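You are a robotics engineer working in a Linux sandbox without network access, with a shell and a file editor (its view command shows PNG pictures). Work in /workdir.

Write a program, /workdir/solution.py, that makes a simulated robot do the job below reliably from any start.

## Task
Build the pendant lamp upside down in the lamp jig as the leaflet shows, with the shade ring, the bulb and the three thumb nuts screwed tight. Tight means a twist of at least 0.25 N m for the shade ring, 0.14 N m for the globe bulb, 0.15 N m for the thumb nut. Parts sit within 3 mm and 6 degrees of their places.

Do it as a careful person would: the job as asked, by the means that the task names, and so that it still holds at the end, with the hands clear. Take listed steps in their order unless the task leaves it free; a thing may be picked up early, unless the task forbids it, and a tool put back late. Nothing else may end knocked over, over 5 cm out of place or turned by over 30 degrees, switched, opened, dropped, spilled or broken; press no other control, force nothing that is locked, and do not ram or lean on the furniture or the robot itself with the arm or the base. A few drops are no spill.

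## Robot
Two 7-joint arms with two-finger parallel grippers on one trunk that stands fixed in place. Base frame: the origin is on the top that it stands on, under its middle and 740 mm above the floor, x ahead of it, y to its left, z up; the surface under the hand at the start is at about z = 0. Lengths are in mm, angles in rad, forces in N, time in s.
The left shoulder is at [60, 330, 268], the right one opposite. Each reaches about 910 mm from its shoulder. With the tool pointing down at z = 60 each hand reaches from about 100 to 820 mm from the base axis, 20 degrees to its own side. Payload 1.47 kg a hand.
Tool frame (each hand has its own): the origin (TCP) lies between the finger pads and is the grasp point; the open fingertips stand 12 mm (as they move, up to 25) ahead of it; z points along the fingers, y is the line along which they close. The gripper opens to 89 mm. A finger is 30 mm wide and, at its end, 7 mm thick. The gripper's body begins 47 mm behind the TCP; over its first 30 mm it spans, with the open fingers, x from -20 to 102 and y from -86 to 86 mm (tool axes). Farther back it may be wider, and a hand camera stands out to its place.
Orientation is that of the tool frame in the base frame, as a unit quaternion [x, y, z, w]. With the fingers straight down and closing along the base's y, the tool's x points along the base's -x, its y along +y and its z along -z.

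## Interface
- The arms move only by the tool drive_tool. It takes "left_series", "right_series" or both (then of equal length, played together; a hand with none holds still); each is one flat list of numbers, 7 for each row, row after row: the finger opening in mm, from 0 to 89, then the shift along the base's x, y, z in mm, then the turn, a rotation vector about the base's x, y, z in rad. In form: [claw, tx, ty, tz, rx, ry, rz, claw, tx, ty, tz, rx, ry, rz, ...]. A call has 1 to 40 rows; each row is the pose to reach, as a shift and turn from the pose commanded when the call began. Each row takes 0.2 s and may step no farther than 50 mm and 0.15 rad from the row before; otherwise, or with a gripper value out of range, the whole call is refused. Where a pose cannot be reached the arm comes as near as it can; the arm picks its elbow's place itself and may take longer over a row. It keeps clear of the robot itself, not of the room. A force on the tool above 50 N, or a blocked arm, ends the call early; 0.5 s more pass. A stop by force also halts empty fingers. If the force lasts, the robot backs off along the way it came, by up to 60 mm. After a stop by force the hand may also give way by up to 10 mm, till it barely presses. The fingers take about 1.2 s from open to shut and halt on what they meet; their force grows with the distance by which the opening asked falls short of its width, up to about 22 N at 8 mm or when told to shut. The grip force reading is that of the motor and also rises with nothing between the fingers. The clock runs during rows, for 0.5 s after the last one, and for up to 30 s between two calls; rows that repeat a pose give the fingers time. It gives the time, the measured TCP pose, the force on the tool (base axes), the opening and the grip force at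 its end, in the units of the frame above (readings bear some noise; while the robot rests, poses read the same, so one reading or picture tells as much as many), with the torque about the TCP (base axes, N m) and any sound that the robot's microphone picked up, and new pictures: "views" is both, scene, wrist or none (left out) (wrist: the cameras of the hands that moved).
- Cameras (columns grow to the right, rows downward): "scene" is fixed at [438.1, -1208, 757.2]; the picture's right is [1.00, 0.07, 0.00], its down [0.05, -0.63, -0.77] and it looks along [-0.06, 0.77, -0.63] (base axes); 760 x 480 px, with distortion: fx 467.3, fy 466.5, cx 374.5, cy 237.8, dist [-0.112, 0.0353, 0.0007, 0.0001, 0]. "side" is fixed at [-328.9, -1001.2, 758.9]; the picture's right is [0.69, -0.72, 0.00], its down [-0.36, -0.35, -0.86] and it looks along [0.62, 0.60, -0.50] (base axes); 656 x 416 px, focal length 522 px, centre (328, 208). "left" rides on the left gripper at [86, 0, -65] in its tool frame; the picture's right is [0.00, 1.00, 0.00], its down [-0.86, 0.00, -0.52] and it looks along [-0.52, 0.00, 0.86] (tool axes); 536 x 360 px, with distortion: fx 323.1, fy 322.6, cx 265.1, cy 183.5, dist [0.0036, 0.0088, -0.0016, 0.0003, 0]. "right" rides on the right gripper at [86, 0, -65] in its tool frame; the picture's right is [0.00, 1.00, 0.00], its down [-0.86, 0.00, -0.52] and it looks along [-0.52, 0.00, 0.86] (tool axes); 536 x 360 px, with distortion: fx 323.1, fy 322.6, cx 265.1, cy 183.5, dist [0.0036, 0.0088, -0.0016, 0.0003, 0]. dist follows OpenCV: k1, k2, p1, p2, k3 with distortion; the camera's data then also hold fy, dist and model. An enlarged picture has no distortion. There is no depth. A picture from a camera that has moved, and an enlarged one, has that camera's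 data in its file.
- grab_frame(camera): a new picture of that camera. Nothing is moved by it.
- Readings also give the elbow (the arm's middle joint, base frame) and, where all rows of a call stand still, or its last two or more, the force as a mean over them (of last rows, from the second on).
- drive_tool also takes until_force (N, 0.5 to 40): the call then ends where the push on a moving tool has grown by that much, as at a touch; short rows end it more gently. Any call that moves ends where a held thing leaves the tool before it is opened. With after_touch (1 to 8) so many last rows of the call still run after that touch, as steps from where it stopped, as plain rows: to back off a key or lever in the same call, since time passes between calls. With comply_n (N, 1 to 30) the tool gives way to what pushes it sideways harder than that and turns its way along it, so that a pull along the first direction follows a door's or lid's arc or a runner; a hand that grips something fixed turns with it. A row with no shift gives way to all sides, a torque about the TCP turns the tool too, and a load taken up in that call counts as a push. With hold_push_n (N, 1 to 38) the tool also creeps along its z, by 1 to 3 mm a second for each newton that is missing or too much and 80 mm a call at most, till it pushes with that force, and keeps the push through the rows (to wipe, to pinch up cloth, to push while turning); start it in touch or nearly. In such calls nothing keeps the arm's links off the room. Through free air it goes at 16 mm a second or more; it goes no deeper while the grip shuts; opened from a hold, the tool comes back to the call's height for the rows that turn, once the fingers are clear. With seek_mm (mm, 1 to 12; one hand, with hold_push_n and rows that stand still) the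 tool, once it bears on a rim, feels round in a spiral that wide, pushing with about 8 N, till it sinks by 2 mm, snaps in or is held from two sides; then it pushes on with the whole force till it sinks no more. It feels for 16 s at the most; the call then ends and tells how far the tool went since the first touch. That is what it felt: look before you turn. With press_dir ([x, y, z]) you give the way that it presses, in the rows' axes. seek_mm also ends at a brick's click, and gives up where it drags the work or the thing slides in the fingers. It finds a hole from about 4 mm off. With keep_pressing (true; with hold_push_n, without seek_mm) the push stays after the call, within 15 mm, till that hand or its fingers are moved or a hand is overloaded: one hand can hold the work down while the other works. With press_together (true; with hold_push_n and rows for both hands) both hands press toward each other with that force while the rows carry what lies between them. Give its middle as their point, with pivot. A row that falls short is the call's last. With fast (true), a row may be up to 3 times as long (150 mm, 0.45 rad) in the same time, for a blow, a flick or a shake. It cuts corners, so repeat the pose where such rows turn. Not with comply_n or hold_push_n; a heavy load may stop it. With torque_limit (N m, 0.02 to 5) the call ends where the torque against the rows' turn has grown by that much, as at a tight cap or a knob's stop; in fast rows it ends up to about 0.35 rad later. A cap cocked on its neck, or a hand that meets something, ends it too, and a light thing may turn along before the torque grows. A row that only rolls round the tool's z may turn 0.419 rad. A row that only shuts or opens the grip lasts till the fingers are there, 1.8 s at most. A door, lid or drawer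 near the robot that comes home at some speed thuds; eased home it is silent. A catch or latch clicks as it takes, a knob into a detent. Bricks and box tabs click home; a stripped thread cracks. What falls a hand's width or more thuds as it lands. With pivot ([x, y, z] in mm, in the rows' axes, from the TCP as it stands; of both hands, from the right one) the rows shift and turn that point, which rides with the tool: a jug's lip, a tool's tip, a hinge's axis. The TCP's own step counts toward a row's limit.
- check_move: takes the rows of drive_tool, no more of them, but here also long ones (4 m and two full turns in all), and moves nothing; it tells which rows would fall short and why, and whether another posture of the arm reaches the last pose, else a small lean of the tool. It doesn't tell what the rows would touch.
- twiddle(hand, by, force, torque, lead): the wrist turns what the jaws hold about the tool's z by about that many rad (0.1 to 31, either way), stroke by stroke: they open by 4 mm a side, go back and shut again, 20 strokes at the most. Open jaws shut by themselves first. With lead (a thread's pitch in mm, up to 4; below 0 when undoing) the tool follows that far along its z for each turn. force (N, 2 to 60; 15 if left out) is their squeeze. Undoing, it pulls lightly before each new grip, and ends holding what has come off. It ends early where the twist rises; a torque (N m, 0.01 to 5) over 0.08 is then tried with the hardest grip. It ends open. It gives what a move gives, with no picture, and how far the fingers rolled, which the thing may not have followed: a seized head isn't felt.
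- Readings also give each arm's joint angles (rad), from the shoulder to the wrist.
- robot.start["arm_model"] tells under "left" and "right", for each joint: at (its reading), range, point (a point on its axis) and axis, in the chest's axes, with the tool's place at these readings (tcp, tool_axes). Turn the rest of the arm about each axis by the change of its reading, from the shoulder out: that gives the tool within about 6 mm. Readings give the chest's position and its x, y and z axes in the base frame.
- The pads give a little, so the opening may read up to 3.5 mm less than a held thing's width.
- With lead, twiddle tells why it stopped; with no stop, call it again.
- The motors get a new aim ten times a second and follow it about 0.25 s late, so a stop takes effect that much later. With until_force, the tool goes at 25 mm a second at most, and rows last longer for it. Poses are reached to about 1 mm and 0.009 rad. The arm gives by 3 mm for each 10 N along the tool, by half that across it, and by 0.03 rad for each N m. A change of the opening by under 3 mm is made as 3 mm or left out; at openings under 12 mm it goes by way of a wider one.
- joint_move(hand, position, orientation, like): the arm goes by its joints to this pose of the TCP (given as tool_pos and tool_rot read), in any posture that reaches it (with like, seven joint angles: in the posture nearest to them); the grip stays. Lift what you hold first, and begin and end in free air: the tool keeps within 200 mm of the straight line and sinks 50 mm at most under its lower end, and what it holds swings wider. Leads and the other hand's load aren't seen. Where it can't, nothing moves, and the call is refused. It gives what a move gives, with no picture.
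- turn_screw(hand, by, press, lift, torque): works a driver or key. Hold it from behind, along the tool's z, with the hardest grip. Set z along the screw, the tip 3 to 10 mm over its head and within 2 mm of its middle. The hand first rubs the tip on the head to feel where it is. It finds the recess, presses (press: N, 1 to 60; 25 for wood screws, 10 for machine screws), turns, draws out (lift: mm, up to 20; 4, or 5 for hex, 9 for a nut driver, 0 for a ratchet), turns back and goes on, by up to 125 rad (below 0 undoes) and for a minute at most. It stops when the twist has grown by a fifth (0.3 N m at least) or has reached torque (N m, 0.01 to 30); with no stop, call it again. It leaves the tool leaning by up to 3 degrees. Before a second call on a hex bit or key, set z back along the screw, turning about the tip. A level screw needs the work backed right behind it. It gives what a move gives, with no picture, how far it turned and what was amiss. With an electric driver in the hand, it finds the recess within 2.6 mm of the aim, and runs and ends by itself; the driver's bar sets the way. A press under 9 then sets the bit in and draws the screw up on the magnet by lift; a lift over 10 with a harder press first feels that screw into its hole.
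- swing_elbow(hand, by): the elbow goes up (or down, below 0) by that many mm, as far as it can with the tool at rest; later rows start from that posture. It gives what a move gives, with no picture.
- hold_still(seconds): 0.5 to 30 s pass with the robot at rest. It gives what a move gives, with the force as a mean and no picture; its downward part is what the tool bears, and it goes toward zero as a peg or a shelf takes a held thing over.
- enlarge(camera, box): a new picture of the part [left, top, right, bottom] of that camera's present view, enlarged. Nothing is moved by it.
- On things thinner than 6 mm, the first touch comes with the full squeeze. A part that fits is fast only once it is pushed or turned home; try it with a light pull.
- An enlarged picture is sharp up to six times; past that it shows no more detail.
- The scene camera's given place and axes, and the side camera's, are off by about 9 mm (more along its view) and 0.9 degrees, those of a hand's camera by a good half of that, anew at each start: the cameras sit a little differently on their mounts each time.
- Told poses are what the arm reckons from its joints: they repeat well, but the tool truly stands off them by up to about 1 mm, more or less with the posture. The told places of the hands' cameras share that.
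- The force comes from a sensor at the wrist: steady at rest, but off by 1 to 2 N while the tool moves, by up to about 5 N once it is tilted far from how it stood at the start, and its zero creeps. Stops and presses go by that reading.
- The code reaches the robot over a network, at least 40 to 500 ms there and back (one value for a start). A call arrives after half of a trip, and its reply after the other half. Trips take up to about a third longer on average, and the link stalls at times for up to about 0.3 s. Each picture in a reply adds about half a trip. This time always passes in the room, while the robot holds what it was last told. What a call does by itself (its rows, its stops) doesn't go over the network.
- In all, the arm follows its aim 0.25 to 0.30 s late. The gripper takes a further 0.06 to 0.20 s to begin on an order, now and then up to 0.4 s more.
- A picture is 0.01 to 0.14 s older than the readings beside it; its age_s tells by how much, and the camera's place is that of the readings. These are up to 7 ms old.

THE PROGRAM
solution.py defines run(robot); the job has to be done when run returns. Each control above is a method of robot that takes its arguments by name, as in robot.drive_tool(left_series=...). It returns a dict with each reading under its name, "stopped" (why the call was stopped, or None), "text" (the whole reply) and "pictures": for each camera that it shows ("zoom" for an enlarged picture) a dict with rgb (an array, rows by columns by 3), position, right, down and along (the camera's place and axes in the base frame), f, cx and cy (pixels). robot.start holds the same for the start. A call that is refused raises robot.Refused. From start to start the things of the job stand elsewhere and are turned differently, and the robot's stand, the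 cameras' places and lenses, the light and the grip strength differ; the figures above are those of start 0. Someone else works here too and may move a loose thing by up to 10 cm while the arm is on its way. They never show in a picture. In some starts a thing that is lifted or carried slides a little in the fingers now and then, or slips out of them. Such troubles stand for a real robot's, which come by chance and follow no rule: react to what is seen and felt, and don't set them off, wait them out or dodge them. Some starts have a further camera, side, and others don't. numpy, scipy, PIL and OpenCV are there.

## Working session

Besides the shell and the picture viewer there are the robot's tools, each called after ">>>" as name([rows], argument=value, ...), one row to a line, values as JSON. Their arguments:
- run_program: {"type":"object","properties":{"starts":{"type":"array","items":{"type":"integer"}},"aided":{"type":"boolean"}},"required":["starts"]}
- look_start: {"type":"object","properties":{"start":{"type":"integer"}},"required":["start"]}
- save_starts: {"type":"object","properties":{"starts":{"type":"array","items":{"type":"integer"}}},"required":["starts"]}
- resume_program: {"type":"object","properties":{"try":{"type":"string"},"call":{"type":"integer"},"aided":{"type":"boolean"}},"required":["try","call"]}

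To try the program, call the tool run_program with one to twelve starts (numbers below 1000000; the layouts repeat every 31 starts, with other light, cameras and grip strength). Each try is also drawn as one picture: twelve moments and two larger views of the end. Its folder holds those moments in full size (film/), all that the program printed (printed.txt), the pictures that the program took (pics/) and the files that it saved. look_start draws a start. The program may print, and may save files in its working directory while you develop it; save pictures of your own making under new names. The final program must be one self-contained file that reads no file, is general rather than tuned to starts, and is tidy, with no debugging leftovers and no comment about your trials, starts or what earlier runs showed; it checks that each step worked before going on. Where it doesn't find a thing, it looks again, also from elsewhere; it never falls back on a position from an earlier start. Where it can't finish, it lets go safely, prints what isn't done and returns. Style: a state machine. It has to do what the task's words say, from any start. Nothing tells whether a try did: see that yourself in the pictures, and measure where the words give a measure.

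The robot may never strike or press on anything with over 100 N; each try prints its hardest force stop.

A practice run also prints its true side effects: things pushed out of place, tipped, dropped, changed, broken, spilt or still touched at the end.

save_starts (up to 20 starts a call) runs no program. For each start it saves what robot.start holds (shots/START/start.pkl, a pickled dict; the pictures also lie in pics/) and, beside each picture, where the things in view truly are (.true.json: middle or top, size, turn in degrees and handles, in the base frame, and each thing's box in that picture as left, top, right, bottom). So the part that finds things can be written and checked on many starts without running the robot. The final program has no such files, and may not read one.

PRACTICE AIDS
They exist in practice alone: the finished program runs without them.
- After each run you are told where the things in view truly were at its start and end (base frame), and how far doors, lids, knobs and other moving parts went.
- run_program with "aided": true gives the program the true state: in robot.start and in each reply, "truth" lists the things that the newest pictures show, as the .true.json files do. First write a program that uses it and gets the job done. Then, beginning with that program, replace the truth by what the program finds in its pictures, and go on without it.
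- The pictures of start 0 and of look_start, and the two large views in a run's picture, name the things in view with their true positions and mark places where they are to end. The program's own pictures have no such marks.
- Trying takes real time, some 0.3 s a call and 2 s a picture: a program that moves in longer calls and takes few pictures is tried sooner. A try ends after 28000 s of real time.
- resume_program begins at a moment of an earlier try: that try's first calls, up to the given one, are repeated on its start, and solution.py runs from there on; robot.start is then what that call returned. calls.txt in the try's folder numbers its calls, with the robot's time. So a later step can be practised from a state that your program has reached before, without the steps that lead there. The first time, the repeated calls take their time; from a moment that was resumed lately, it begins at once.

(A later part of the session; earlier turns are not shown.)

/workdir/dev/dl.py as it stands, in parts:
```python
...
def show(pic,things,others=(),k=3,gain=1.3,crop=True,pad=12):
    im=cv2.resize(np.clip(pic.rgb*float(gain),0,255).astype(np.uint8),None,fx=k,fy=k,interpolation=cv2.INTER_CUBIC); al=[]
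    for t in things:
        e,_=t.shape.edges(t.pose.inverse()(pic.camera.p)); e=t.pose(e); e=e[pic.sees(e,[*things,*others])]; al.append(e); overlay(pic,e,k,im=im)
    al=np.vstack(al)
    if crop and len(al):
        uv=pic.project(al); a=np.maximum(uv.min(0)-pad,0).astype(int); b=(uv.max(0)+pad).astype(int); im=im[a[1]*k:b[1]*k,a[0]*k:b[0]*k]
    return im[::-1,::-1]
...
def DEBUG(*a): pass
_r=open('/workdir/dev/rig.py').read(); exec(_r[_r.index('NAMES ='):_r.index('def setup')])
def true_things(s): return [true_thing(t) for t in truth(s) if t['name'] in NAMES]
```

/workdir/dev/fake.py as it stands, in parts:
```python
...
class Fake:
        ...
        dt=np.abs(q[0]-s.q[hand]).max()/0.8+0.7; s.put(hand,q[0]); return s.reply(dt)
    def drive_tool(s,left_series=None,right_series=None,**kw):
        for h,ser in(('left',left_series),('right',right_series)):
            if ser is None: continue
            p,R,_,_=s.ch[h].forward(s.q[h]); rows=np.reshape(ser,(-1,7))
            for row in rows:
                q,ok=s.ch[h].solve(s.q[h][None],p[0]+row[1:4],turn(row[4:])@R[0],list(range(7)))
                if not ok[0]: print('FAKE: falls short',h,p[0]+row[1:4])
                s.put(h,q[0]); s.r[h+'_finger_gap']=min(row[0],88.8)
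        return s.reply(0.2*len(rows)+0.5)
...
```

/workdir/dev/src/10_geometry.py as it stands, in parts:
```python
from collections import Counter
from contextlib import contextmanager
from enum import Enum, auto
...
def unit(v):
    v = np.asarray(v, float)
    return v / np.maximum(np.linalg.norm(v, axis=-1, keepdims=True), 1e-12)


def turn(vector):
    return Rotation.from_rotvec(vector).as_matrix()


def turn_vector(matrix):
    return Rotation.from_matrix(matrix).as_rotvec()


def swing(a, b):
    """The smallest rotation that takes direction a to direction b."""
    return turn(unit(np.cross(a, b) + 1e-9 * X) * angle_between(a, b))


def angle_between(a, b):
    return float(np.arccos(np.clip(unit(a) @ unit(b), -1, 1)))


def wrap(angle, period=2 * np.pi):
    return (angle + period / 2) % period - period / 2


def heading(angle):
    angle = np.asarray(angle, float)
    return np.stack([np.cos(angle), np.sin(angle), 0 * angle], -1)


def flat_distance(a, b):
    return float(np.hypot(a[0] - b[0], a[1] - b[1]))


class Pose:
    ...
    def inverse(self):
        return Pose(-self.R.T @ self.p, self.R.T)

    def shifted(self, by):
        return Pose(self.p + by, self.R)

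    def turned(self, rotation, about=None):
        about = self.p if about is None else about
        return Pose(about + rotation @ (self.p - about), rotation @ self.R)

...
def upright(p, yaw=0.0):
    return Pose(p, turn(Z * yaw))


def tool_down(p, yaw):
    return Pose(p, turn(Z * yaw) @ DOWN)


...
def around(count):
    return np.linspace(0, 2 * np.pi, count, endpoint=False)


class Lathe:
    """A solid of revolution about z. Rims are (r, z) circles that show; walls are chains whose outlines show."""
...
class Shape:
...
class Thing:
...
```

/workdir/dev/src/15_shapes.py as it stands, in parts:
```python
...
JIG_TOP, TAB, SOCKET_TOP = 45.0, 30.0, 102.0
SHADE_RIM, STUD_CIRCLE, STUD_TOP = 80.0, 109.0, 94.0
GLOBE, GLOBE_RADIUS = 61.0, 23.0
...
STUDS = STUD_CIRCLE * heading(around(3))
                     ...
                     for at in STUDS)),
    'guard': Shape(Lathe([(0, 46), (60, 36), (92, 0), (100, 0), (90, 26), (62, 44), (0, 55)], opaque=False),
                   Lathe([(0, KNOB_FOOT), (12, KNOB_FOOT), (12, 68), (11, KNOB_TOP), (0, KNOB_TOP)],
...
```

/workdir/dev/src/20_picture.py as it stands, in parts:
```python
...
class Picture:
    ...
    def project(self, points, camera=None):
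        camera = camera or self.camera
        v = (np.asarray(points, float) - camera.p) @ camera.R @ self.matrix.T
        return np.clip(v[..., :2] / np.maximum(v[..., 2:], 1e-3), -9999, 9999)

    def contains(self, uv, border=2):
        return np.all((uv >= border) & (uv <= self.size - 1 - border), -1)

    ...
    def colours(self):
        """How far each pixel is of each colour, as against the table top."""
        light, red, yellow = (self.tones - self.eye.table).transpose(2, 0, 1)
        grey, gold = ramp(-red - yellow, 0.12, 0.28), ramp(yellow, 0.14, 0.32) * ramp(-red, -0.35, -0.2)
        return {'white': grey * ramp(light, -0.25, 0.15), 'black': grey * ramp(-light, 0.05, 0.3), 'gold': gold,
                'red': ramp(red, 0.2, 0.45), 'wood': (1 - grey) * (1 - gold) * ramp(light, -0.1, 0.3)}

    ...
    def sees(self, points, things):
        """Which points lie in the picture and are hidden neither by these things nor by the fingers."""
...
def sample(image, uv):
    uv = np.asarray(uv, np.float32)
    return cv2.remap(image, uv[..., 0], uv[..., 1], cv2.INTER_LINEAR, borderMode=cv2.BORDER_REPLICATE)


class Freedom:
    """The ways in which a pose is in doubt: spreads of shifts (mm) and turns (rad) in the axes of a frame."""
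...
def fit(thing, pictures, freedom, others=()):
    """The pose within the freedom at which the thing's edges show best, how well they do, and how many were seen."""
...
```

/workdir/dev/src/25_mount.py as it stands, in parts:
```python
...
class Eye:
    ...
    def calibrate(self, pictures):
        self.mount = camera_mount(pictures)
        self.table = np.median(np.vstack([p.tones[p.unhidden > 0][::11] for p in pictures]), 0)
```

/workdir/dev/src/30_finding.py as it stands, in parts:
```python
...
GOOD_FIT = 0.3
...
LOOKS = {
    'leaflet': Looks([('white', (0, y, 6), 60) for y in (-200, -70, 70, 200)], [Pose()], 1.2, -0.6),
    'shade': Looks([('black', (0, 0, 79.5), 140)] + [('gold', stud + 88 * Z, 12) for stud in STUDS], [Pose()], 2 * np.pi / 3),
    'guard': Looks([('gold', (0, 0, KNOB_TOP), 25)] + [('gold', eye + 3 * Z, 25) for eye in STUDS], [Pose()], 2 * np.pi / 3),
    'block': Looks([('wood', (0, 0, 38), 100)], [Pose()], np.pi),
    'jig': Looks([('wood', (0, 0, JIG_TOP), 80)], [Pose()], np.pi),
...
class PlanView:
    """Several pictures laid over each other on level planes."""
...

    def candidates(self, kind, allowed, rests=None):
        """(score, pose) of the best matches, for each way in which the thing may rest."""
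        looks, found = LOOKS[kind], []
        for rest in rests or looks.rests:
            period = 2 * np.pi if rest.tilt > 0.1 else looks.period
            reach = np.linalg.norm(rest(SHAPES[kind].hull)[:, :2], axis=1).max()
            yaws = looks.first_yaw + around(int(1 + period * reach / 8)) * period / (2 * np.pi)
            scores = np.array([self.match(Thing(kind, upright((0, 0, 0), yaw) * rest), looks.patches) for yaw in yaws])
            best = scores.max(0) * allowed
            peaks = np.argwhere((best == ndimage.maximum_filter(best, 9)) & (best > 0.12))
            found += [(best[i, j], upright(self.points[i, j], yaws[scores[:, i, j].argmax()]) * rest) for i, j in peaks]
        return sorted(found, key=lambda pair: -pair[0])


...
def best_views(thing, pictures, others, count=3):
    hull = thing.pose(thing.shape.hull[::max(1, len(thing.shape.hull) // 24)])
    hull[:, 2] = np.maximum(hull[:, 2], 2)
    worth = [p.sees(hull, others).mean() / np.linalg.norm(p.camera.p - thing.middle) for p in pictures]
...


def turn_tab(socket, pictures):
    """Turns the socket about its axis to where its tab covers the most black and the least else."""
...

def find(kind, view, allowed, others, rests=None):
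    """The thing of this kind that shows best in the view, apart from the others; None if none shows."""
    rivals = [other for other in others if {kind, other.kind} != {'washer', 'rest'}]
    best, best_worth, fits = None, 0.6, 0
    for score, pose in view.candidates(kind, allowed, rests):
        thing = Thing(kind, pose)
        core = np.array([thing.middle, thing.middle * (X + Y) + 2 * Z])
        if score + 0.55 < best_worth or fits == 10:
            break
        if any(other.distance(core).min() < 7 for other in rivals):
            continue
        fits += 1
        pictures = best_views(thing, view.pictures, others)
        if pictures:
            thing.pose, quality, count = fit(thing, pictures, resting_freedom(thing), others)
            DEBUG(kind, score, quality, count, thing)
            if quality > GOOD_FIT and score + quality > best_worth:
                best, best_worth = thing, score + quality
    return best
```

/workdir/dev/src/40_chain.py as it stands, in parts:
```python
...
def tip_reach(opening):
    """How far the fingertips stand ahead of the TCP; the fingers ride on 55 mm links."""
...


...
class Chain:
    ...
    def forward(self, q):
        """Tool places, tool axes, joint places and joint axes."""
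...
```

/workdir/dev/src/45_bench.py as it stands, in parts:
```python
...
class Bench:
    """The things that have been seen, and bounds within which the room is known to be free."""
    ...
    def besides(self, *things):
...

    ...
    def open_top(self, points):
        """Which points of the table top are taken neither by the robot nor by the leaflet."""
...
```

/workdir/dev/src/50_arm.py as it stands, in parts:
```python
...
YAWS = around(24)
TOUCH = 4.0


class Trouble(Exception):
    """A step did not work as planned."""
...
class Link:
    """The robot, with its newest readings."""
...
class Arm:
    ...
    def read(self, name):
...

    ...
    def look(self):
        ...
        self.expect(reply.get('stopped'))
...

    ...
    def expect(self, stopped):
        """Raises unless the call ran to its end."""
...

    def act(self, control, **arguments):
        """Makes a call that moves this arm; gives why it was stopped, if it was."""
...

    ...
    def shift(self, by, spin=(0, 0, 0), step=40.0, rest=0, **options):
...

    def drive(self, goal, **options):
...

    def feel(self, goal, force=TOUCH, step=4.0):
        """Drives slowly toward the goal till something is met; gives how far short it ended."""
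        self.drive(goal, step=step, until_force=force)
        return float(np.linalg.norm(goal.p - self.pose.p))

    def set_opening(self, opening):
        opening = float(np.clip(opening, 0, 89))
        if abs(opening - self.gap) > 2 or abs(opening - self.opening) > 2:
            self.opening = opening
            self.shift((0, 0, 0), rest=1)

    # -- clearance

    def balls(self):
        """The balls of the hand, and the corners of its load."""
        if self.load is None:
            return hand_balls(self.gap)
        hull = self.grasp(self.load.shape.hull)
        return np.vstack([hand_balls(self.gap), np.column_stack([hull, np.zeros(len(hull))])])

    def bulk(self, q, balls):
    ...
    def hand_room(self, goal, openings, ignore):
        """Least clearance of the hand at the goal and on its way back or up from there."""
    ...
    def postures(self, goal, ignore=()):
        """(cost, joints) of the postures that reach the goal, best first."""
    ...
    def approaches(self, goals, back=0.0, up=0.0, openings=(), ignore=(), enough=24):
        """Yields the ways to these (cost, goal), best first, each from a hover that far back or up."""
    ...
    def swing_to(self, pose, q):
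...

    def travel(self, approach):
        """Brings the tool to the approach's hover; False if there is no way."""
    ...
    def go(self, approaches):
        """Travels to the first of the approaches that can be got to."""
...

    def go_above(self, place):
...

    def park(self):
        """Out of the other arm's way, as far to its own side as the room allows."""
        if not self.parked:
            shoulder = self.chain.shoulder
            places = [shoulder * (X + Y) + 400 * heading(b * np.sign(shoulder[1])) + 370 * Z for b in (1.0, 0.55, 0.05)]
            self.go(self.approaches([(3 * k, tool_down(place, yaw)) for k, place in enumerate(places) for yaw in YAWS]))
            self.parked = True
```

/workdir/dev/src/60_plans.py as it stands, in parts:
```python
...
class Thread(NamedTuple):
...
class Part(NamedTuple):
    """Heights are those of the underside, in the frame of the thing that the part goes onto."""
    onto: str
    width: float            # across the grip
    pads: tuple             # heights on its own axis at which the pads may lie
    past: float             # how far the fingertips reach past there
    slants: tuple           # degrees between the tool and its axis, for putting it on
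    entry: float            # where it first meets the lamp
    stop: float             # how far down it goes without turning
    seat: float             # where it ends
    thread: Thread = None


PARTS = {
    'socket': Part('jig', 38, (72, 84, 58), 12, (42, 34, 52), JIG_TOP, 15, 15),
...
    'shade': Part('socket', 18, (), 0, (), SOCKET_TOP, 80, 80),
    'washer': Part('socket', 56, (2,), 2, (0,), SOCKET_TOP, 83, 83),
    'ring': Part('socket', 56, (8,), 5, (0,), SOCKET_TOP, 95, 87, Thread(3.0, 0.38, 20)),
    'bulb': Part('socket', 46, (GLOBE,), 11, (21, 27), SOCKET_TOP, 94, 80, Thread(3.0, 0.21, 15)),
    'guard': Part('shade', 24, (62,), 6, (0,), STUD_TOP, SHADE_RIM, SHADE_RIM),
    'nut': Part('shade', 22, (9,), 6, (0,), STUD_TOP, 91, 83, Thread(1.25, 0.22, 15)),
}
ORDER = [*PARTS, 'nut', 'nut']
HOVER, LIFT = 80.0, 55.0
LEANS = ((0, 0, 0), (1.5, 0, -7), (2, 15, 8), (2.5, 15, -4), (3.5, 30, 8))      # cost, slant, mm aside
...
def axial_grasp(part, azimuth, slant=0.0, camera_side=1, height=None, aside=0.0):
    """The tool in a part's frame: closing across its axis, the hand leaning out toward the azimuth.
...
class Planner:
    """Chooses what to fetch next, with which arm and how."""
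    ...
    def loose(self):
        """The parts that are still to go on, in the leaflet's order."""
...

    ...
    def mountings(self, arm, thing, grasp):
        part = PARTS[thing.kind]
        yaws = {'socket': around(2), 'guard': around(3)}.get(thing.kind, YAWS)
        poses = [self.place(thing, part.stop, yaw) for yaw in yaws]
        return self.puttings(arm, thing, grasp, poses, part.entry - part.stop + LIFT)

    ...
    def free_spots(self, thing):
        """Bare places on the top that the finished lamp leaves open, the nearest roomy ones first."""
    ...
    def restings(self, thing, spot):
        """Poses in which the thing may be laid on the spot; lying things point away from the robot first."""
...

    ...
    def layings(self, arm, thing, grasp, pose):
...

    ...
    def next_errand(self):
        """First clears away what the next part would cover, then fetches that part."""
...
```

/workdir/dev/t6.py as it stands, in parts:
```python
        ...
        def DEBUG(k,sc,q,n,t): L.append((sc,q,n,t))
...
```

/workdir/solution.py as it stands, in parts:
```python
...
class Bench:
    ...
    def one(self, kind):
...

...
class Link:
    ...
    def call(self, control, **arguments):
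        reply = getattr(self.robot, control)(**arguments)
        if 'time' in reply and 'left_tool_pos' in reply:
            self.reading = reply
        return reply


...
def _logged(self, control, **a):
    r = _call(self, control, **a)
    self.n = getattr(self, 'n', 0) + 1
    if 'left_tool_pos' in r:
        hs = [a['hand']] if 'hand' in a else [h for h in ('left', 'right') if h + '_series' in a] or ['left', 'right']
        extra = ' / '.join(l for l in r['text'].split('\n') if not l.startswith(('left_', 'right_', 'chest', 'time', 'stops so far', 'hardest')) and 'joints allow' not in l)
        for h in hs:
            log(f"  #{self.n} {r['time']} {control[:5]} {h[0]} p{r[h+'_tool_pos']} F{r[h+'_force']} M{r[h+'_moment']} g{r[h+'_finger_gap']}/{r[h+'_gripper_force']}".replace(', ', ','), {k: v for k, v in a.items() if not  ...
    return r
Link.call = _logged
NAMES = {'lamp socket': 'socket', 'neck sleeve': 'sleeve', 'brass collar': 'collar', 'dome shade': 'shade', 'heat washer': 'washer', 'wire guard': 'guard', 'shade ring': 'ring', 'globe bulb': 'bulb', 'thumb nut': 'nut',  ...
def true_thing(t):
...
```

View /workdir/pics/m.png

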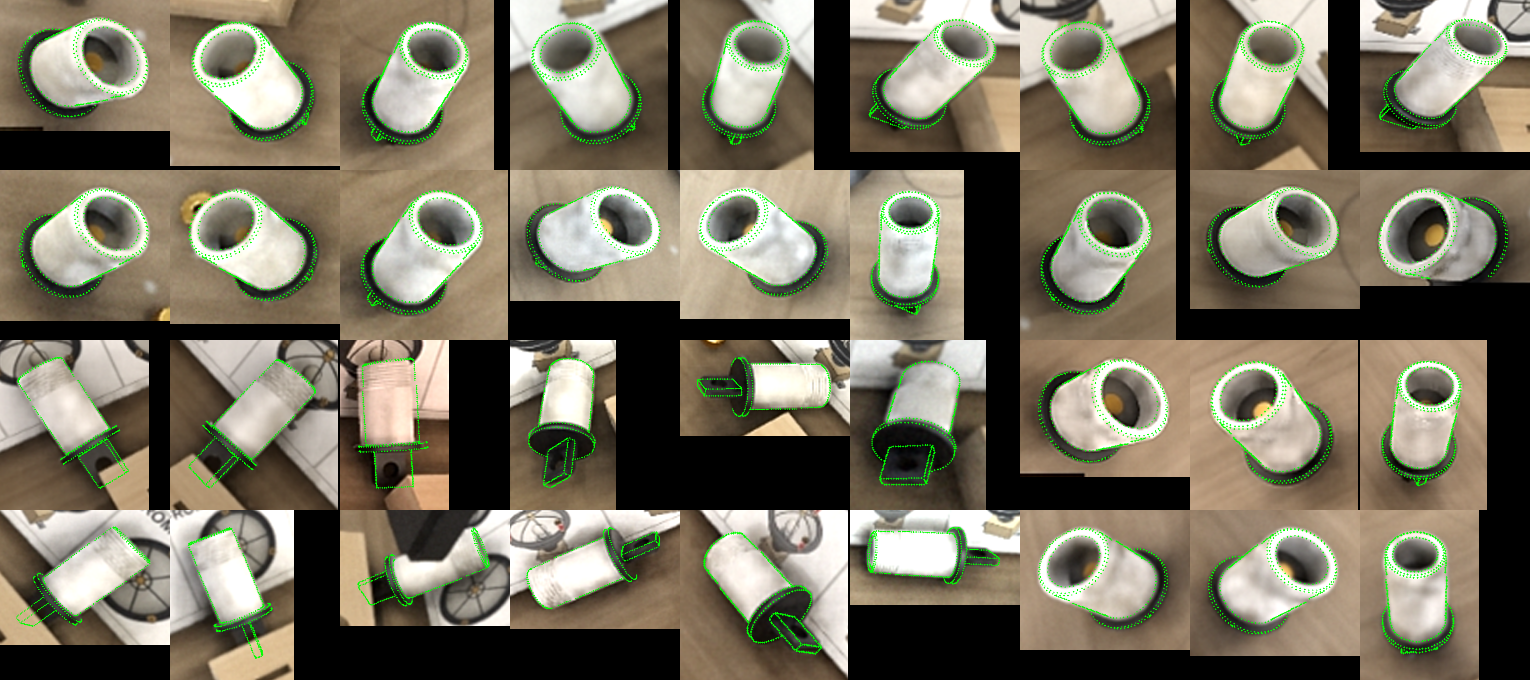

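```bash
cd /workdir
python3 - <<'E'
p='/workdir/dev/src/50_arm.py'; s=open(p).read()
old=s[s.index("    def feel(self"):s.index("    def set_opening")]
new='''    def settle(self, goal):
        """Drives to the goal and takes up what the arm misses it by."""
        for _ in range(3):
            self.expect(self.drive(goal, step=20))
            if np.linalg.norm(goal.p - self.pose.p) + 60 * np.linalg.norm(turn_vector(goal.R @ self.pose.R.T)) < 0.6:
                break

    def feel(self, goal, direction, step):
        """Creeps along the line to the goal till something bears on the tool; gives how far short it ended."""
        unloaded, short = self.read('force'), (goal.p - self.pose.p) @ direction
        for _ in range(20):
            remainder, before = max(short - 12 * step, 0), short
            stopped = self.drive(goal.shifted(-direction * remainder), step=step, until_force=TOUCH)
            if stopped and 'as much as was asked' not in stopped:
                raise Trouble(stopped)
            short = (goal.p - self.pose.p) @ direction
            if before - short < 0.8 or not (stopped or remainder) or (unloaded - self.read('force')) @ direction > 2.2:
                break
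        return short

'''
s=s.replace(old,new)
s=s.replace('''    # -- clearance
''','''    def take(self, thing):
        self.load, self.grasp = thing, self.pose.inverse() * thing.pose

    def holds(self):
        return self.load is not None and self.gap > self.opening + 3.5

    def let_go(self, opening):
        """Opens the fingers and draws them back from what they held."""
        self.load = None
        self.set_opening(opening)
        self.expect(self.shift(-HOVER * self.pose.axis, step=20))

    # -- clearance
''')
s=s.replace("TOUCH = 4.0\n","TOUCH, HOVER = 4.0, 80.0\n")
s=s.replace('''    def park(self):''','''    def look_around(self, place):
        """Four pictures from above the place, a quarter turn apart."""
        self.set_opening(89)
        self.go_above(place)
        q, pose, pictures = self.joints, self.pose, []
        sense = self.chain.forward(q)[3][0, 6, 2]
        for roll in np.array([-2.36, -0.79, 0.79, 2.36]) * (1 if q[6] < 0 else -1):
            self.expect(self.swing_to(pose.turned(turn(Z * (roll - q[6]) * sense)), np.append(q[:6], roll)))
            pictures.append(self.look())
        return pictures

    def park(self):''')
open(p,'w').write(s)

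p='/workdir/dev/src/60_plans.py'; s=open(p).read()
s=s.replace("HOVER, LIFT = 80.0, 55.0","LIFT = 55.0")
s=s.replace('''    thread: Thread = None
''','''    thread: Thread = None
    ways: int = 0           # in how many directions it fits, if not in all
    play: tuple = ((1, 0.5, 2), (0.01, 0.03, 0))        # how it may sit off in the grip: shifts and turns
''')
old=s[s.index("PARTS = {"):s.index("ORDER =")]
new='''PARTS = {
    'socket': Part('jig', 38, (72, 84, 58), 12, (42, 34, 52), JIG_TOP, 15, 15, ways=2, play=((1.5, 0.5, 2), (0.01, 0.04, 0.06))),
    'sleeve': Part('socket', 54, (22,), 10, (0,), SOCKET_TOP, 36, 36),
    'collar': Part('socket', 58, (7,), 5, (0,), SOCKET_TOP, 68, 68),
    'shade': Part('socket', 17, (), 0, (), SOCKET_TOP, 80, 80, play=((2, 2, 2), (0.04, 0.04, 0.03))),
    'washer': Part('socket', 56, (2,), 2, (0,), SOCKET_TOP, 83, 83),
    'ring': Part('socket', 56, (8,), 5, (0,), SOCKET_TOP, 95, 87, Thread(3.0, 0.38, 20)),
    'bulb': Part('socket', 46, (GLOBE,), 11, (21, 27), SOCKET_TOP, 94, 80, Thread(3.0, 0.21, 15),
                 play=((1.5, 0.5, 1.5), (0.04, 0.06, 0))),
    'guard': Part('shade', 24, (62,), 6, (0,), STUD_TOP, SHADE_RIM, SHADE_RIM, ways=3, play=((1.5, 1.5, 1), (0.03, 0.03, 0.03))),
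    'nut': Part('shade', 22, (9,), 6, (0,), STUD_TOP, 90.5, 83, Thread(1.25, 0.22, 15)),
}
'''
s=s.replace(old,new)
s=s.replace('''        yaws = {'socket': around(2), 'guard': around(3)}.get(thing.kind, YAWS)
        poses = [self.place(thing, part.stop, yaw) for yaw in yaws]''','''        poses = [self.place(thing, part.stop, yaw) for yaw in around(part.ways or len(YAWS))]''')
open(p,'w').write(s)

p='/workdir/dev/src/15_shapes.py'; s=open(p).read()
s=s.replace('''    'guard': Shape(''','''    'stud': Shape(Lathe([(0, 80), (11, 80), (11, 83), (3, 83), (3, 93), (2, STUD_TOP), (0, STUD_TOP)],
                        [(11, 82.5), (2.8, 93.3), (2, STUD_TOP)], [[(3, 84), (3, 93)]])),
    'guard': Shape(''')
open(p,'w').write(s)

p='/workdir/dev/src/30_finding.py'; s=open(p).read()
s=s.replace("            DEBUG(kind, score, quality, count, thing)\n","").replace("thing.pose, quality, count = fit(thing, pictures, resting_freedom","thing.pose, quality, _ = fit(thing, pictures, resting_freedom")
s=s.replace('''    def candidates(self, kind, allowed, rests=None):''','''    def candidates(self, kind, allowed):''').replace("for rest in rests or looks.rests:","for rest in looks.rests:")
s=s.replace("def find(kind, view, allowed, others, rests=None):","def find(kind, view, allowed, others):").replace("view.candidates(kind, allowed, rests):","view.candidates(kind, allowed):")
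s=s.replace('''def find(kind,''','''def turn_studs(shade, picture):
    """Turns the shade about its axis to where its studs cover the most gold, if any shows."""
    poses = [shade.pose * upright((0, 0, 0), yaw) for yaw in np.linspace(-np.pi / 3, np.pi / 3, 150, endpoint=False)]
    uv = picture.project([pose(np.vstack([STUDS + z * Z for z in (84, 88, 92)])) for pose in poses])
    gold = ndimage.gaussian_filter1d((sample(picture.colours['gold'], uv) * picture.contains(uv)).sum(1), 1, mode='wrap')
    if gold.max() > 1.5:
        shade.pose = poses[gold.argmax()]


def find(kind,''')
open(p,'w').write(s)
E
cat > dev/src/70_scout.py <<'E'


# ---------------------------------------------------------------------------
# Keeping track of things
# ---------------------------------------------------------------------------

class Scout:
    """Keeps the bench up to date from pictures."""

    def __init__(self, bench, planner):
        self.bench, self.planner = bench, planner

    @property
    def missing(self):
        present = Counter(thing.kind for thing in self.bench.things)
        return list((Counter([*LOOKS, 'nut', 'nut']) - present).elements())

    def discover(self, pictures, low=(60, -800), high=(740, 850)):
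        """Adds to the bench those of the missing things that show between these corners."""
        view = PlanView(pictures, low, high)
        for kind in self.missing:
            allowed, jig = self.bench.open_top(view.points), self.bench.one('jig')
            if jig:
                allowed &= (np.abs(view.points[..., 1] - jig.pose.p[1]) < 620) & (view.points[..., 0] < jig.pose.p[0] + 280)
            thing = find(kind, view, allowed, self.bench.things)
            if thing:
                self.bench.add(thing)
                if kind == 'socket':
                    turn_tab(thing, best_views(thing, pictures, self.bench.besides(thing), 8))

    def sight(self, thing, pictures, reach):
        """Finds a loose thing again within that far of where it was; it keeps its turn about its axis if it can."""
        half, old = reach + thing.shape.extent + 20, thing.pose
        view = PlanView(pictures, thing.middle - half, thing.middle + half)
        near = np.linalg.norm((view.points - thing.middle)[..., :2], axis=-1) < reach
        found = find(thing.kind, view, near & self.bench.open_top(view.points), self.bench.besides(thing))
        if found:
            kept, period = swing(old.axis, found.pose.axis) @ old.R, LOOKS[thing.kind].period
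            spin = wrap(Pose(R=kept.T @ found.pose.R).yaw, period) if period else 0
            thing.pose = Pose(found.pose.p, kept @ turn(Z * spin))
        return bool(found)

    def review(self, pictures, place):
        """Finds anew the loose things round the place, and forgets those that ought to show but do not."""
        for thing in self.planner.loose:
            in_view = max(p.sees(thing.pose(thing.shape.hull) + Z, self.bench.besides(thing)).mean() for p in pictures)
            if flat_distance(thing.middle, place) < 260 and in_view > 0.7 and not self.sight(thing, pictures, 40):
                self.bench.things.remove(thing)

    def refine(self, thing, pictures, frame, shifts, turns, others):
        """Fits the thing's pose, trying a wider doubt as well; False if it does not show."""
        pose, quality, _ = fit(thing, pictures, Freedom(frame, shifts, turns), others)
        wide = Thing(thing.kind, fit(thing, pictures, Freedom(frame, 4 * np.array(shifts), 4 * np.array(turns)), others)[0])
        far_pose, far_quality, _ = fit(wide, pictures, Freedom(frame, shifts, turns), others)
        if far_quality > quality + 0.05:
            pose, quality = far_pose, far_quality
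        if quality > GOOD_FIT:
            thing.pose = pose
        return quality > GOOD_FIT

    def sight_load(self, arm, picture):
        """Measures how the load sits in the grip."""
        thing, tool = arm.load, picture.tool
        thing.pose = tool * arm.grasp
        axis = thing.pose.axis
        across = unit(np.cross(tool.R[:, 1], axis))
        frame = Pose(tool(Z * (tip_reach(arm.gap) - 8)), np.column_stack([across, np.cross(axis, across), axis]))
        if not self.refine(thing, [picture], frame, *PARTS[thing.kind].play, self.bench.besides(thing)):
            raise Trouble(f'the {thing.kind} does not show in the grip')
        arm.grasp = tool.inverse() * thing.pose

    def sight_seat(self, thing, pictures):
        """Measures where that stands which the thing goes onto; the rest of the lamp moves with it."""
        base = self.bench.one(PARTS[thing.kind].onto)
        entry = self.planner.place(thing, PARTS[thing.kind].entry)
        if thing.kind == 'nut':
            seen, others = Thing('stud', self.planner.place(thing, 0)), [thing]
        else:
            seen, others = Thing(base.kind, base.pose), self.bench.besides(base)
        turns = {'jig': (0, 0, 0.02), 'shade': (0.012, 0.012, 0.02)}.get(seen.kind, (0, 0, 0))
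        before = seen.pose
        if not self.refine(seen, pictures, entry, (2, 2, 1), turns, others):
            return False
        motion = seen.pose * before.inverse()
        for other in [base] if base.kind == 'jig' else self.planner.mounted:
            other.pose = motion * other.pose if other is base else other.pose.shifted(motion(entry.p) - entry.p)
        return True

    def sight_placed(self, thing, pictures):
        """Measures a thing that has been let go on the lamp; False if it does not show there."""
        part, shade = PARTS[thing.kind], self.bench.one('shade')
        if thing.kind in ('shade', 'bulb'):
            turn_studs(shade, pictures[-1])
        lean = 0.06 if thing.kind == 'bulb' else 0.015
        self.sight_seat(thing, pictures)
        return self.refine(thing, pictures, thing.pose, (1, 1, 2.5), (lean, lean, 0.02 * (thing.shape.extent > 100)),
                           self.bench.besides(thing))
E
cat > dev/src/90_job.py <<'E'


# ---------------------------------------------------------------------------
# The job
# ---------------------------------------------------------------------------

class State(Enum):
    SURVEY = auto()         # look over the whole bench
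    SEARCH = auto()         # look from further places for what is missing
    PLAN = auto()           # choose the next errand
    APPROACH = auto()       # hover by the thing and see where it is now
    GRIP = auto()
    SET_ASIDE = auto()
    ALIGN = auto()          # hover over the lamp and measure load and seat
    INSERT = auto()
    CHECK = auto()          # see how the part sits on the lamp
    SCREW = auto()
    RECOVER = auto()
    FINISH = auto()
    DONE = auto()


SURVEY_HEIGHT = 330.0
MOST_TROUBLES, MOST_ERRANDS, MOST_TWIDDLES = 30, 90, 14
NUDGES = np.vstack([np.zeros(3), heading(np.array([0, 3, 1, 4, 2, 5]) * np.pi / 3)])


class Job:
    def __init__(self, robot):
        link, self.bench = Link(robot), Bench()
        self.left, self.right = self.arms = [Arm(link, side, self.bench) for side in ('left', 'right')]
        self.left.other, self.right.other = self.right, self.left
        self.bench.left_bound = max(self.bench.left_bound, self.left.pose.p[1] + 140)
        self.planner = Planner(self.bench, self.arms)
        self.scout = Scout(self.bench, self.planner)
        self.errand = self.goal = self.placed = self.failed = None
        self.stations, self.troubles, self.errands = [], Counter(), 0
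        self.twiddles = self.tight = 0

    def run(self):
        state = State.SURVEY
        while state is not State.DONE:
            try:
                state = getattr(self, state.name.lower())()
            except Trouble as trouble:
                print(f'{state.name}: {trouble}')
                self.troubles[self.errand and self.errand.thing] += 1
                if state is not State.RECOVER:
                    self.failed = state
                state = State.RECOVER if sum(self.troubles.values()) < MOST_TROUBLES else State.FINISH

    # -- finding things

    def survey(self):
        pictures = []
        for arm, y in ((self.right, -560), (self.left, 330), (self.right, -250)):
            pictures += arm.look_around((360, y, SURVEY_HEIGHT))
        self.right.park()
        pictures += self.left.look_around((360, 60, SURVEY_HEIGHT))
        for arm in self.arms:
            arm.eye.calibrate([picture for picture in pictures if picture.eye is arm.eye])
        self.scout.discover(pictures)
        return self.begin_search() if self.scout.missing else State.PLAN

    def begin_search(self, first=None):
        """Lays out the places to look from, the nearest to the first one first."""
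        jig = self.bench.one('jig')
        middle = jig.pose.p[1] if jig else 0
        self.stations = [np.array([x, middle + y, 0]) for x in (280, 470) for y in (0, 220, -220, 440, -440)]
        if first is not None:
            first = np.array([np.clip(first[0], 260, 500), first[1], 0])
            self.stations = [first, *sorted(self.stations, key=lambda place: flat_distance(place, first))]
        return State.SEARCH

    def lose(self, thing):
        print(f'Looking for the {thing.kind}.')
        self.bench.things.remove(thing)
        self.placed = None
        return self.begin_search(thing.middle)

    def search(self):
        if not self.stations:
            return State.PLAN
        place = self.stations.pop(0) + SURVEY_HEIGHT * Z
        arms = [arm for arm in self.arms if any(arm.postures(tool_down(place, yaw)) for yaw in YAWS[::6])]
        if arms:
            arm = min(arms, key=lambda arm: abs(flat_distance(arm.chain.shoulder, place) - 400))
            arm.other.park()
            pictures = arm.look_around(place)
            self.scout.review(pictures, place)
            self.scout.discover(pictures, np.maximum(place - 380, (60, -2000, 0)), place + 380)
        return State.SEARCH if not arms or {'jig', *PARTS} & set(self.scout.missing) else State.PLAN

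    # -- fetching

    def plan(self):
        done = len(self.planner.mounted)
        self.errands += 1
        if done == len(ORDER) or self.errands > MOST_ERRANDS:
            return State.FINISH
        if 'jig' in self.scout.missing or [thing.kind for thing in self.planner.loose[:1]] != [ORDER[done]]:
            return State.FINISH
        self.errand = self.planner.next_errand()
        return State.APPROACH if self.errand else State.FINISH

    def approach(self):
        arm, thing, opening, approach, spot = self.errand
        arm.other.park()
        arm.set_opening(opening)
        if not arm.travel(approach):
            arm.barred.append(approach.goal)
            return State.PLAN
        expected, pictures = thing.pose, [arm.look()]
        if thing is not self.placed and not any(self.scout.sight(thing, pictures, reach) for reach in (40, 170)):
            return self.lose(thing)
        self.goal = thing.pose * expected.inverse() * approach.goal
        if thing.kind == 'socket':
            turn_tab(thing, pictures)
        moved = np.linalg.norm(self.goal.p - approach.goal.p) > 12 or angle_between(self.goal.axis, approach.goal.axis) > 0.15
        if moved or arm.hand_room(self.goal, (PARTS[thing.kind].width, opening), [thing]) < -0.5:
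            return State.PLAN
        if not spot and not next(self.planner.mountings(arm, thing, self.goal.inverse() * thing.pose), None):
            return State.PLAN
        return State.GRIP

    def grip(self):
        arm, thing, opening, approach, spot = self.errand
        width, goal = PARTS[thing.kind].width, self.goal
        arm.expect(arm.drive(goal.shifted(-(HOVER - 10) * goal.axis)))
        if arm.feel(goal, goal.axis, 4.0) > 2.5:
            arm.barred.append(approach.goal)
            raise Trouble(f'the fingers do not get to the {thing.kind}')
        arm.set_opening(width - 9 if width > 20 else 0)
        if abs(arm.gap + 1 - width) > 3.5:
            raise Trouble(f'the fingers have missed the {thing.kind}')
        if thing.kind != 'shade':
            off_middle = arm.pose.inverse()(thing.pose(PARTS[thing.kind].pads[0] * Z))[1]
            thing.pose = thing.pose.shifted(-off_middle * arm.pose.R[:, 1])
        arm.take(thing)
        self.placed = None
        arm.expect(arm.shift(40 * Z, step=12, rest=2))
        self.expect_load()
        return State.SET_ASIDE if spot else State.ALIGN

    def expect_load(self):
        if not self.errand.arm.holds():
            raise Trouble(f'the {self.errand.thing.kind} has left the grip')

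    def set_aside(self):
        arm, thing, _, _, spot = self.errand
        poses = [spot] * bool(spot) + [pose for place in self.planner.free_spots(thing) for pose in self.planner.restings(thing, place)]
        approach = arm.go(way for pose in poses for way in islice(self.planner.layings(arm, thing, arm.grasp, pose), 2))
        self.expect_load()
        planned = arm.grasp
        self.scout.sight_load(arm, arm.look())
        goal = approach.goal * planned * arm.grasp.inverse()
        arm.expect(arm.drive(goal.shifted(30 * Z)))
        if arm.feel(goal.shifted(-7 * Z), -Z, 1.5) > 10:
            self.errand = self.errand._replace(spot=None)
            arm.barred.append(approach.goal)
            raise Trouble(f'the {thing.kind} does not get down to the table')
        self.planner.moves[thing] += 1
        thing.pose = approach.goal.shifted(-3 * Z) * planned
        arm.let_go(PARTS[thing.kind].width + 12)
        return State.PLAN if self.scout.sight(thing, [arm.look()], 60) else self.lose(thing)

    # -- mounting

    def height(self, thing):
        """How high the thing's underside stands on the lamp, on the side where it is highest."""
        pose = self.planner.place(thing, 0).inverse() * thing.pose
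        return pose.p[2] + pose.tilt * {'guard': 60, 'bulb': 0}.get(thing.kind, 10)

    def aim(self, height, aside=(0, 0, 0)):
        """The tool's pose that holds the load square over its seat, with the underside at this height."""
        arm, thing = self.errand[:2]
        ways, yaw = PARTS[thing.kind].ways, (self.planner.place(thing, 0).inverse() * thing.pose).yaw
        if ways:
            yaw -= wrap(yaw, 2 * np.pi / ways)
        return self.planner.place(thing, height, yaw).shifted(aside) * arm.grasp.inverse()

    def measure(self, pictures):
        """Takes one more picture and measures the load and its seat in it."""
        arm, thing = self.errand[:2]
        self.expect_load()
        pictures.append(arm.look())
        self.scout.sight_load(arm, pictures[-1])
        if thing.kind != 'shade':
            self.scout.sight_seat(thing, pictures)

    def align(self):
        arm, thing = self.errand[:2]
        pictures, planned = [], arm.grasp
        arm.go(self.planner.mountings(arm, thing, planned))
        self.measure(pictures)
        if angle_between(planned.axis, arm.grasp.axis) > 0.15 or np.linalg.norm(planned.p - arm.grasp.p) > 12:
            raise Trouble(f'the {thing.kind} has slid in the grip')
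        arm.expect(arm.drive(self.aim(PARTS[thing.kind].entry + 25), step=20))
        self.measure(pictures)
        return State.INSERT

    def insert(self):
        arm, thing = self.errand[:2]
        part, is_shade = PARTS[thing.kind], thing.kind == 'shade'
        enough = (part.entry + part.stop) / 2 if part.thread else part.stop + 3.5
        for nudge in NUDGES:
            height = min(self.height(thing), part.entry)
            aside = nudge * (2.5 if is_shade and height > part.entry - 5 else 1.2)
            arm.settle(self.aim(height + 4, aside))
            arm.feel(self.aim(part.stop - 3, aside), -Z, 0.7 if is_shade or part.thread else 1.5)
            self.measure([])
            if self.height(thing) < enough:
                self.placed, self.twiddles, self.tight = thing, 0, 0
                arm.let_go(44 if is_shade else part.width + 10)
                return State.CHECK
        raise Trouble(f'the {thing.kind} does not go on')

    def square_on(self, thing, yaw):
        """The tool's pose for turning a part that stands on its thread."""
        return self.planner.place(thing, self.height(thing), yaw) * axial_grasp(PARTS[thing.kind], 0)

    def check(self):
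        arm, thing = self.errand[:2]
        part = PARTS[thing.kind]
        top = thing.pose(thing.shape.hull[:, 2].max() * Z)
        pictures = []
        for _ in range(3):
            if pictures or angle_between(arm.pose.axis, -Z) > 0.1 or flat_distance(arm.pose.p, top) > 12:
                last = arm.pose.R[:, 0] * bool(pictures)
                goals = [tool_down(top + Z * (HOVER + 10), yaw) for yaw in YAWS]
                arm.go(arm.approaches([(3 * abs(goal.R[:, 0] @ last + 0.5 * bool(pictures)), goal) for goal in goals]))
            pictures.append(arm.look())
            if self.scout.sight_placed(thing, pictures):
                break
        else:
            return self.lose(thing)
        seated = self.height(thing) < part.seat + 3
        if part.thread and not (seated and self.tight >= 2):
            return State.SCREW if self.twiddles < MOST_TWIDDLES else State.FINISH
        if not seated:
            print(f'The {thing.kind} stands too high.')
            return State.PLAN
        if thing.kind not in ('shade', 'guard'):
            thing.pose = thing.pose.turned(swing(thing.pose.axis, Z), top)
        self.planner.mounted.append(thing)
        self.placed = None
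        return State.PLAN

    def screw(self):
        arm, thing = self.errand[:2]
        part, self.twiddles = PARTS[thing.kind], self.twiddles + 1
        goal = self.square_on(thing, (self.square_on(thing, 0).inverse() * arm.pose).yaw * -1)
        lean = (thing.pose(part.pads[0] * Z) - goal.p) * (X + Y)
        arm.set_opening(part.width + 12 + 2 * np.linalg.norm(lean))
        if np.linalg.norm(lean) > 3:
            goals = [self.square_on(thing, yaw) for yaw in YAWS]
            goal = arm.go(arm.approaches([(abs(lean @ goal.R[:, 0]), goal) for goal in goals], back=HOVER)).goal
        arm.expect(arm.drive(goal.shifted(-50 * goal.axis)))
        if arm.feel(goal, goal.axis, 4.0) > 2.5:
            raise Trouble(f'the fingers do not get round the {thing.kind}')
        arm.settle(goal)
        thread, top = part.thread, arm.pose.p[2]
        if self.tight >= 2:
            arm.act('twiddle', hand=arm.side, by=-4, force=thread.squeeze, lead=-thread.lead)
            self.tight = 0
        stopped = arm.act('twiddle', hand=arm.side, by=31, force=thread.squeeze, torque=thread.torque, lead=thread.lead)
        self.tight = self.tight + 1 if stopped and 'torque asked for' in stopped else 0
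        thing.pose = self.planner.place(thing, max(self.height(thing) - top + arm.pose.p[2], part.seat))
        arm.let_go(part.width + 12)
        return State.CHECK

    # -- trouble and the end

    def recover(self):
        """Backs off, and takes up the work where that is safe."""
        if self.failed in (State.SURVEY, State.SEARCH, State.PLAN):
            return self.failed
        arm, thing, opening, _, spot = self.errand
        if arm.holds():
            arm.shift(30 * Z if self.failed is State.INSERT else 10 * Z - 30 * arm.pose.axis, step=10)
            give_up = self.troubles[thing] % 3 == 0
            return State.SET_ASIDE if spot or give_up or self.failed is State.SET_ASIDE else State.ALIGN
        dropped = arm.load is not None
        arm.let_go(max(opening, arm.gap))
        if self.placed:
            return State.CHECK
        return self.lose(thing) if dropped else self.begin_search(thing.middle)

    def finish(self):
        for arm in self.arms:
            with suppress(Trouble):
                if arm.holds():
                    self.set_aside()
            with suppress(Trouble):
                if arm.holds():
                    arm.feel(arm.pose.shifted(-arm.pose.p[2] * Z), -Z, 3.0)
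                    arm.let_go(arm.gap + 14)
        for arm in sorted(self.arms, key=lambda arm: arm.parked):
            with suppress(Trouble):
                arm.park()
        undone = ORDER[len(self.planner.mounted):]
        print(f'Not done: {", ".join(undone)}.' if undone else 'The lamp is built.')
        return State.DONE


def run(robot):
    Job(robot).run()
E
sed -i 's/^from contextlib import contextmanager$/from contextlib import contextmanager, suppress/' dev/src/10_geometry.py
python3 - <<'E'
import json,glob
f=sorted(glob.glob('/workdir/runs/026*/pics/*'))[:6]; print(f)
print(open(glob.glob('/workdir/runs/026*/calls.txt')[0]).read()[-600:])
print(open([x for x in f if x.endswith('json')][0]).read()[:600])
E
```

```text
['/workdir/runs/026_start0/pics/261_scene.json', '/workdir/runs/026_start0/pics/261_scene.png', '/workdir/runs/026_start0/pics/264_right.json', '/workdir/runs/026_start0/pics/264_right.png', '/workdir/runs/026_start0/pics/266_right.json', '/workdir/runs/026_start0/pics/266_right.png']
drive_tool
242 495.6 s grab_frame
243 495.7 s grab_frame
244 497.2 s drive_tool
245 498.3 s drive_tool
246 498.3 s grab_frame
247 498.6 s grab_frame
248 501.1 s joint_move
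249 502.1 s drive_tool
250 503.1 s drive_tool
251 505.3 s drive_tool
252 506.9 s drive_tool
253 509.3 s joint_move
254 510.3 s drive_tool
255 511.9 s drive_tool
256 512.0 s grab_frame
257 514.1 s drive_tool
258 514.2 s grab_frame
259 514.3 s grab_frame
260 577.6 s twiddle
261 577.6 s grab_frame
262 638.0 s twiddle
263 638.1 s grab_frame
264 672.1 s twiddle
265 672.1 s grab_frame
266 673.2 s drive_tool
267 673.3 s grab_frame

{"position": [438.1, -1208.0, 757.2], "right": [0.9974, 0.0723, 0.0], "down": [0.0459, -0.6327, -0.7731], "along": [-0.0559, 0.771, -0.6343], "f": 467.3, "cx": 374.5, "cy": 237.8, "fy": 466.5, "dist": [-0.112, 0.0353, 0.0007, 0.0001, 0], "model": "radial", "age_s": 0.065}
```

```bash
cd /workdir && python3 - <<'E'
p='/workdir/dev/src/90_job.py'; s=open(p).read()
s=s.replace('''        goal = self.square_on(thing, (self.square_on(thing, 0).inverse() * arm.pose).yaw * -1)
''','''        goal = self.square_on(thing, (arm.pose.inverse() * self.square_on(thing, 0)).yaw)
''')
open(p,'w').write(s)
E
cp dev/rig.py dev/rig_old.py; cat > dev/rig.py <<'E'


# ---- development rig
import pickle, time
np.set_printoptions(precision=1, suppress=True, linewidth=200)
LOGF = open('log.txt', 'w')
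T0 = time.time()
def log(*w):
    print(*w, file=LOGF, flush=True)
_print = print
def print(*w):
    log('>>', *w); _print(*w)
NAMES = {'lamp socket': 'socket', 'neck sleeve': 'sleeve', 'brass collar': 'collar', 'dome shade': 'shade', 'heat washer': 'washer', 'wire guard': 'guard', 'shade ring': 'ring', 'globe bulb': 'bulb', 'thumb nut': 'nut', 'socket block': 'block', 'washer rest': 'rest', 'lamp leaflet': 'leaflet'}
REC = {'pics': {}, 'fits': [], 'eyes': {}, 'bench': []}
G = {'n': 0, 'truth': [], 'time': 0}
def flat(p): return (p.p.copy(), p.R.copy())
_call = Link.call
def _logged(self, control, **a):
    r = _call(self, control, **a)
    if 'text' not in r:
        log('  REFUSED', control, a.get('hand'), np.array(a.get('position', [])), r['stopped'][:200]); return r
    G['n'] += 1; G['time'] = r.get('time', G['time'])
    if control == 'grab_frame':
        G['truth'] = r.get('truth') or []; G['data'] = {k: v for k, v in r['pictures'][a['camera']].items() if k != 'rgb'}
    elif 'left_tool_pos' in r:
        h = a.get('hand') or ('left' if 'left_series' in a else 'right')
        extra = ' / '.join(l for l in r['text'].split('\n') if not l.startswith(('left_', 'right_', 'chest', 'time', 'stops so far', 'hardest', 'truth')) and 'joints allow' not in l)
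        extra = extra.replace('the force on the tool changed by as much as was asked; the commanded pose now lies on the row\'s line, as far along as the tool got', 'TOUCH')
        log(f"  #{G['n']} {r['time']} {control[:5]}{'F' if 'until_force' in a else ''} {h[0]} p{r[h+'_tool_pos']} F{r[h+'_force']} M{r[h+'_moment']} g{r[h+'_finger_gap']}".replace(', ', ','), extra[:260])
    return r
Link.call = _logged
_look = Arm.look
def look(self):
    p = _look(self); p.n = G['n']; REC['pics'][p.n] = (self.side, G['data'], self.pose.p, self.gap, G['truth']); return p
Arm.look = look
def centre(t):
    return t.pose((10 * (t.kind == 'guard'), 0, t.shape.hull[:, 2].max() / 2))
def versus(t):
    c = centre(t); ts = [x for x in G['truth'] if NAMES.get(x['name']) == t.kind]
    if not ts: return ''
    x = min(ts, key=lambda x: np.linalg.norm(c - x['centre']))
    if t.kind == 'guard': c = t.pose((0, 0, 35)) + 10 * heading(np.radians(x['yaw'] + 90))
    per = {'socket': 180, 'shade': 120, 'guard': 120}.get(t.kind)
    ye = f" yawerr {wrap(np.degrees(t.pose.yaw) - x['yaw'] - (90 if per == 120 else 0), per):.0f}" if per and x['tilt'] < 20 else ''
    return f"ERR {c - x['centre']}{ye} truetilt {x['tilt']}"
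def tell(t): return f'{t.kind} {t.pose.p} tilt {np.degrees(t.pose.tilt):.1f} {versus(t)}'
_fit = fit
def fit(*a):
    r = _fit(*a); G.setdefault('q', []).append((round(r[1], 2), r[2])); return r
_refine = Scout.refine
def refine(self, thing, pictures, frame, shifts, turns, others):
    G['q'] = []; before = thing.pose; ok = _refine(self, thing, pictures, frame, shifts, turns, others)
    REC['fits'].append(dict(state=G.get('state'), kind=thing.kind, start=flat(before), end=flat(thing.pose), pics=[p.n for p in pictures], frame=flat(frame), shifts=shifts, turns=turns, others=[(o.kind, flat(o.pose)) for o in others], q=G['q']))
    log(f'   fit{len(REC["fits"]) - 1}@{pictures[-1].n}', G['q'][0], G['q'][-1][0], 'moved', thing.pose(before.inverse()(frame.p)) - frame.p, tell(thing), '' if ok else 'FAILED'); return ok
Scout.refine = refine
_sight = Scout.sight
def sight(self, thing, pictures, reach):
    G['q'] = []; before = thing.middle; ok = _sight(self, thing, pictures, reach)
    log(f'   sight@{pictures[-1].n}', reach, G['q'][:3], 'moved', thing.middle - before, tell(thing), '' if ok else 'FAILED'); return ok
Scout.sight = sight
_tab = turn_tab
def turn_tab(s, pictures):
    _tab(s, pictures); log('   tab', tell(s))
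_height = Job.height
def _state(name):
    f = getattr(Job, name)
    def g(self):
        e = self.errand; G['state'] = name
        log(f"{name.upper()} t={G['time']} real={time.time() - T0:.0f}", f'{e.arm.side} {e.thing.kind} spot={e.spot and e.spot.p}' if e and name == 'approach' else '')
        if name in ('plan', 'finish'):
            REC['eyes'] = {a.side: (flat(a.eye.mount), a.eye.table) for a in self.arms}
            REC['bench'].append((G['n'], [(t.kind, flat(t.pose), t in self.planner.mounted) for t in self.bench.things], {a.side: a.joints for a in self.arms}))
            pickle.dump(REC, open('rec.pkl', 'wb'))
        r = f(self)
        if name in ('survey', 'search'): log('   have', [(t.kind, *t.middle[:2].round().astype(int).tolist()) for t in self.bench.things], 'missing', self.scout.missing)
        if name in ('check', 'insert') and e.thing in self.bench.things and e.thing not in self.planner.mounted[:-1]: log('   height', e.thing.kind, round(self.height(e.thing), 1))
        return r
    setattr(Job, name, g)
for _s in State:
    if _s is not State.DONE: _state(_s.name.lower())
_run = run
def run(robot):
    try: _run(robot)
    except Exception:
        import traceback; log(traceback.format_exc()); raise
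    finally: pickle.dump(REC, open('rec.pkl', 'wb'))
E
cat > dev/mk.sh <<'E'
#!/bin/bash
# mk.sh [extra.py] : program + logging rig (+ extra) -> solution.py ; mk.sh final : program alone
cd /workdir/dev
if [ "$1" = final ]; then cat src/*.py > ../solution.py; else cat src/*.py rig.py $@ > ../solution.py; fi
python3 -m py_compile ../solution.py
E
sed -i "s#_r=open('/workdir/dev/rig.py')#_r=open('/workdir/dev/rig_old.py')#" dev/dl.py
dev/mk.sh; python3 -m pyflakes solution.py 2>&1 | head
```

```text
python3.13: No module named pyflakes
```

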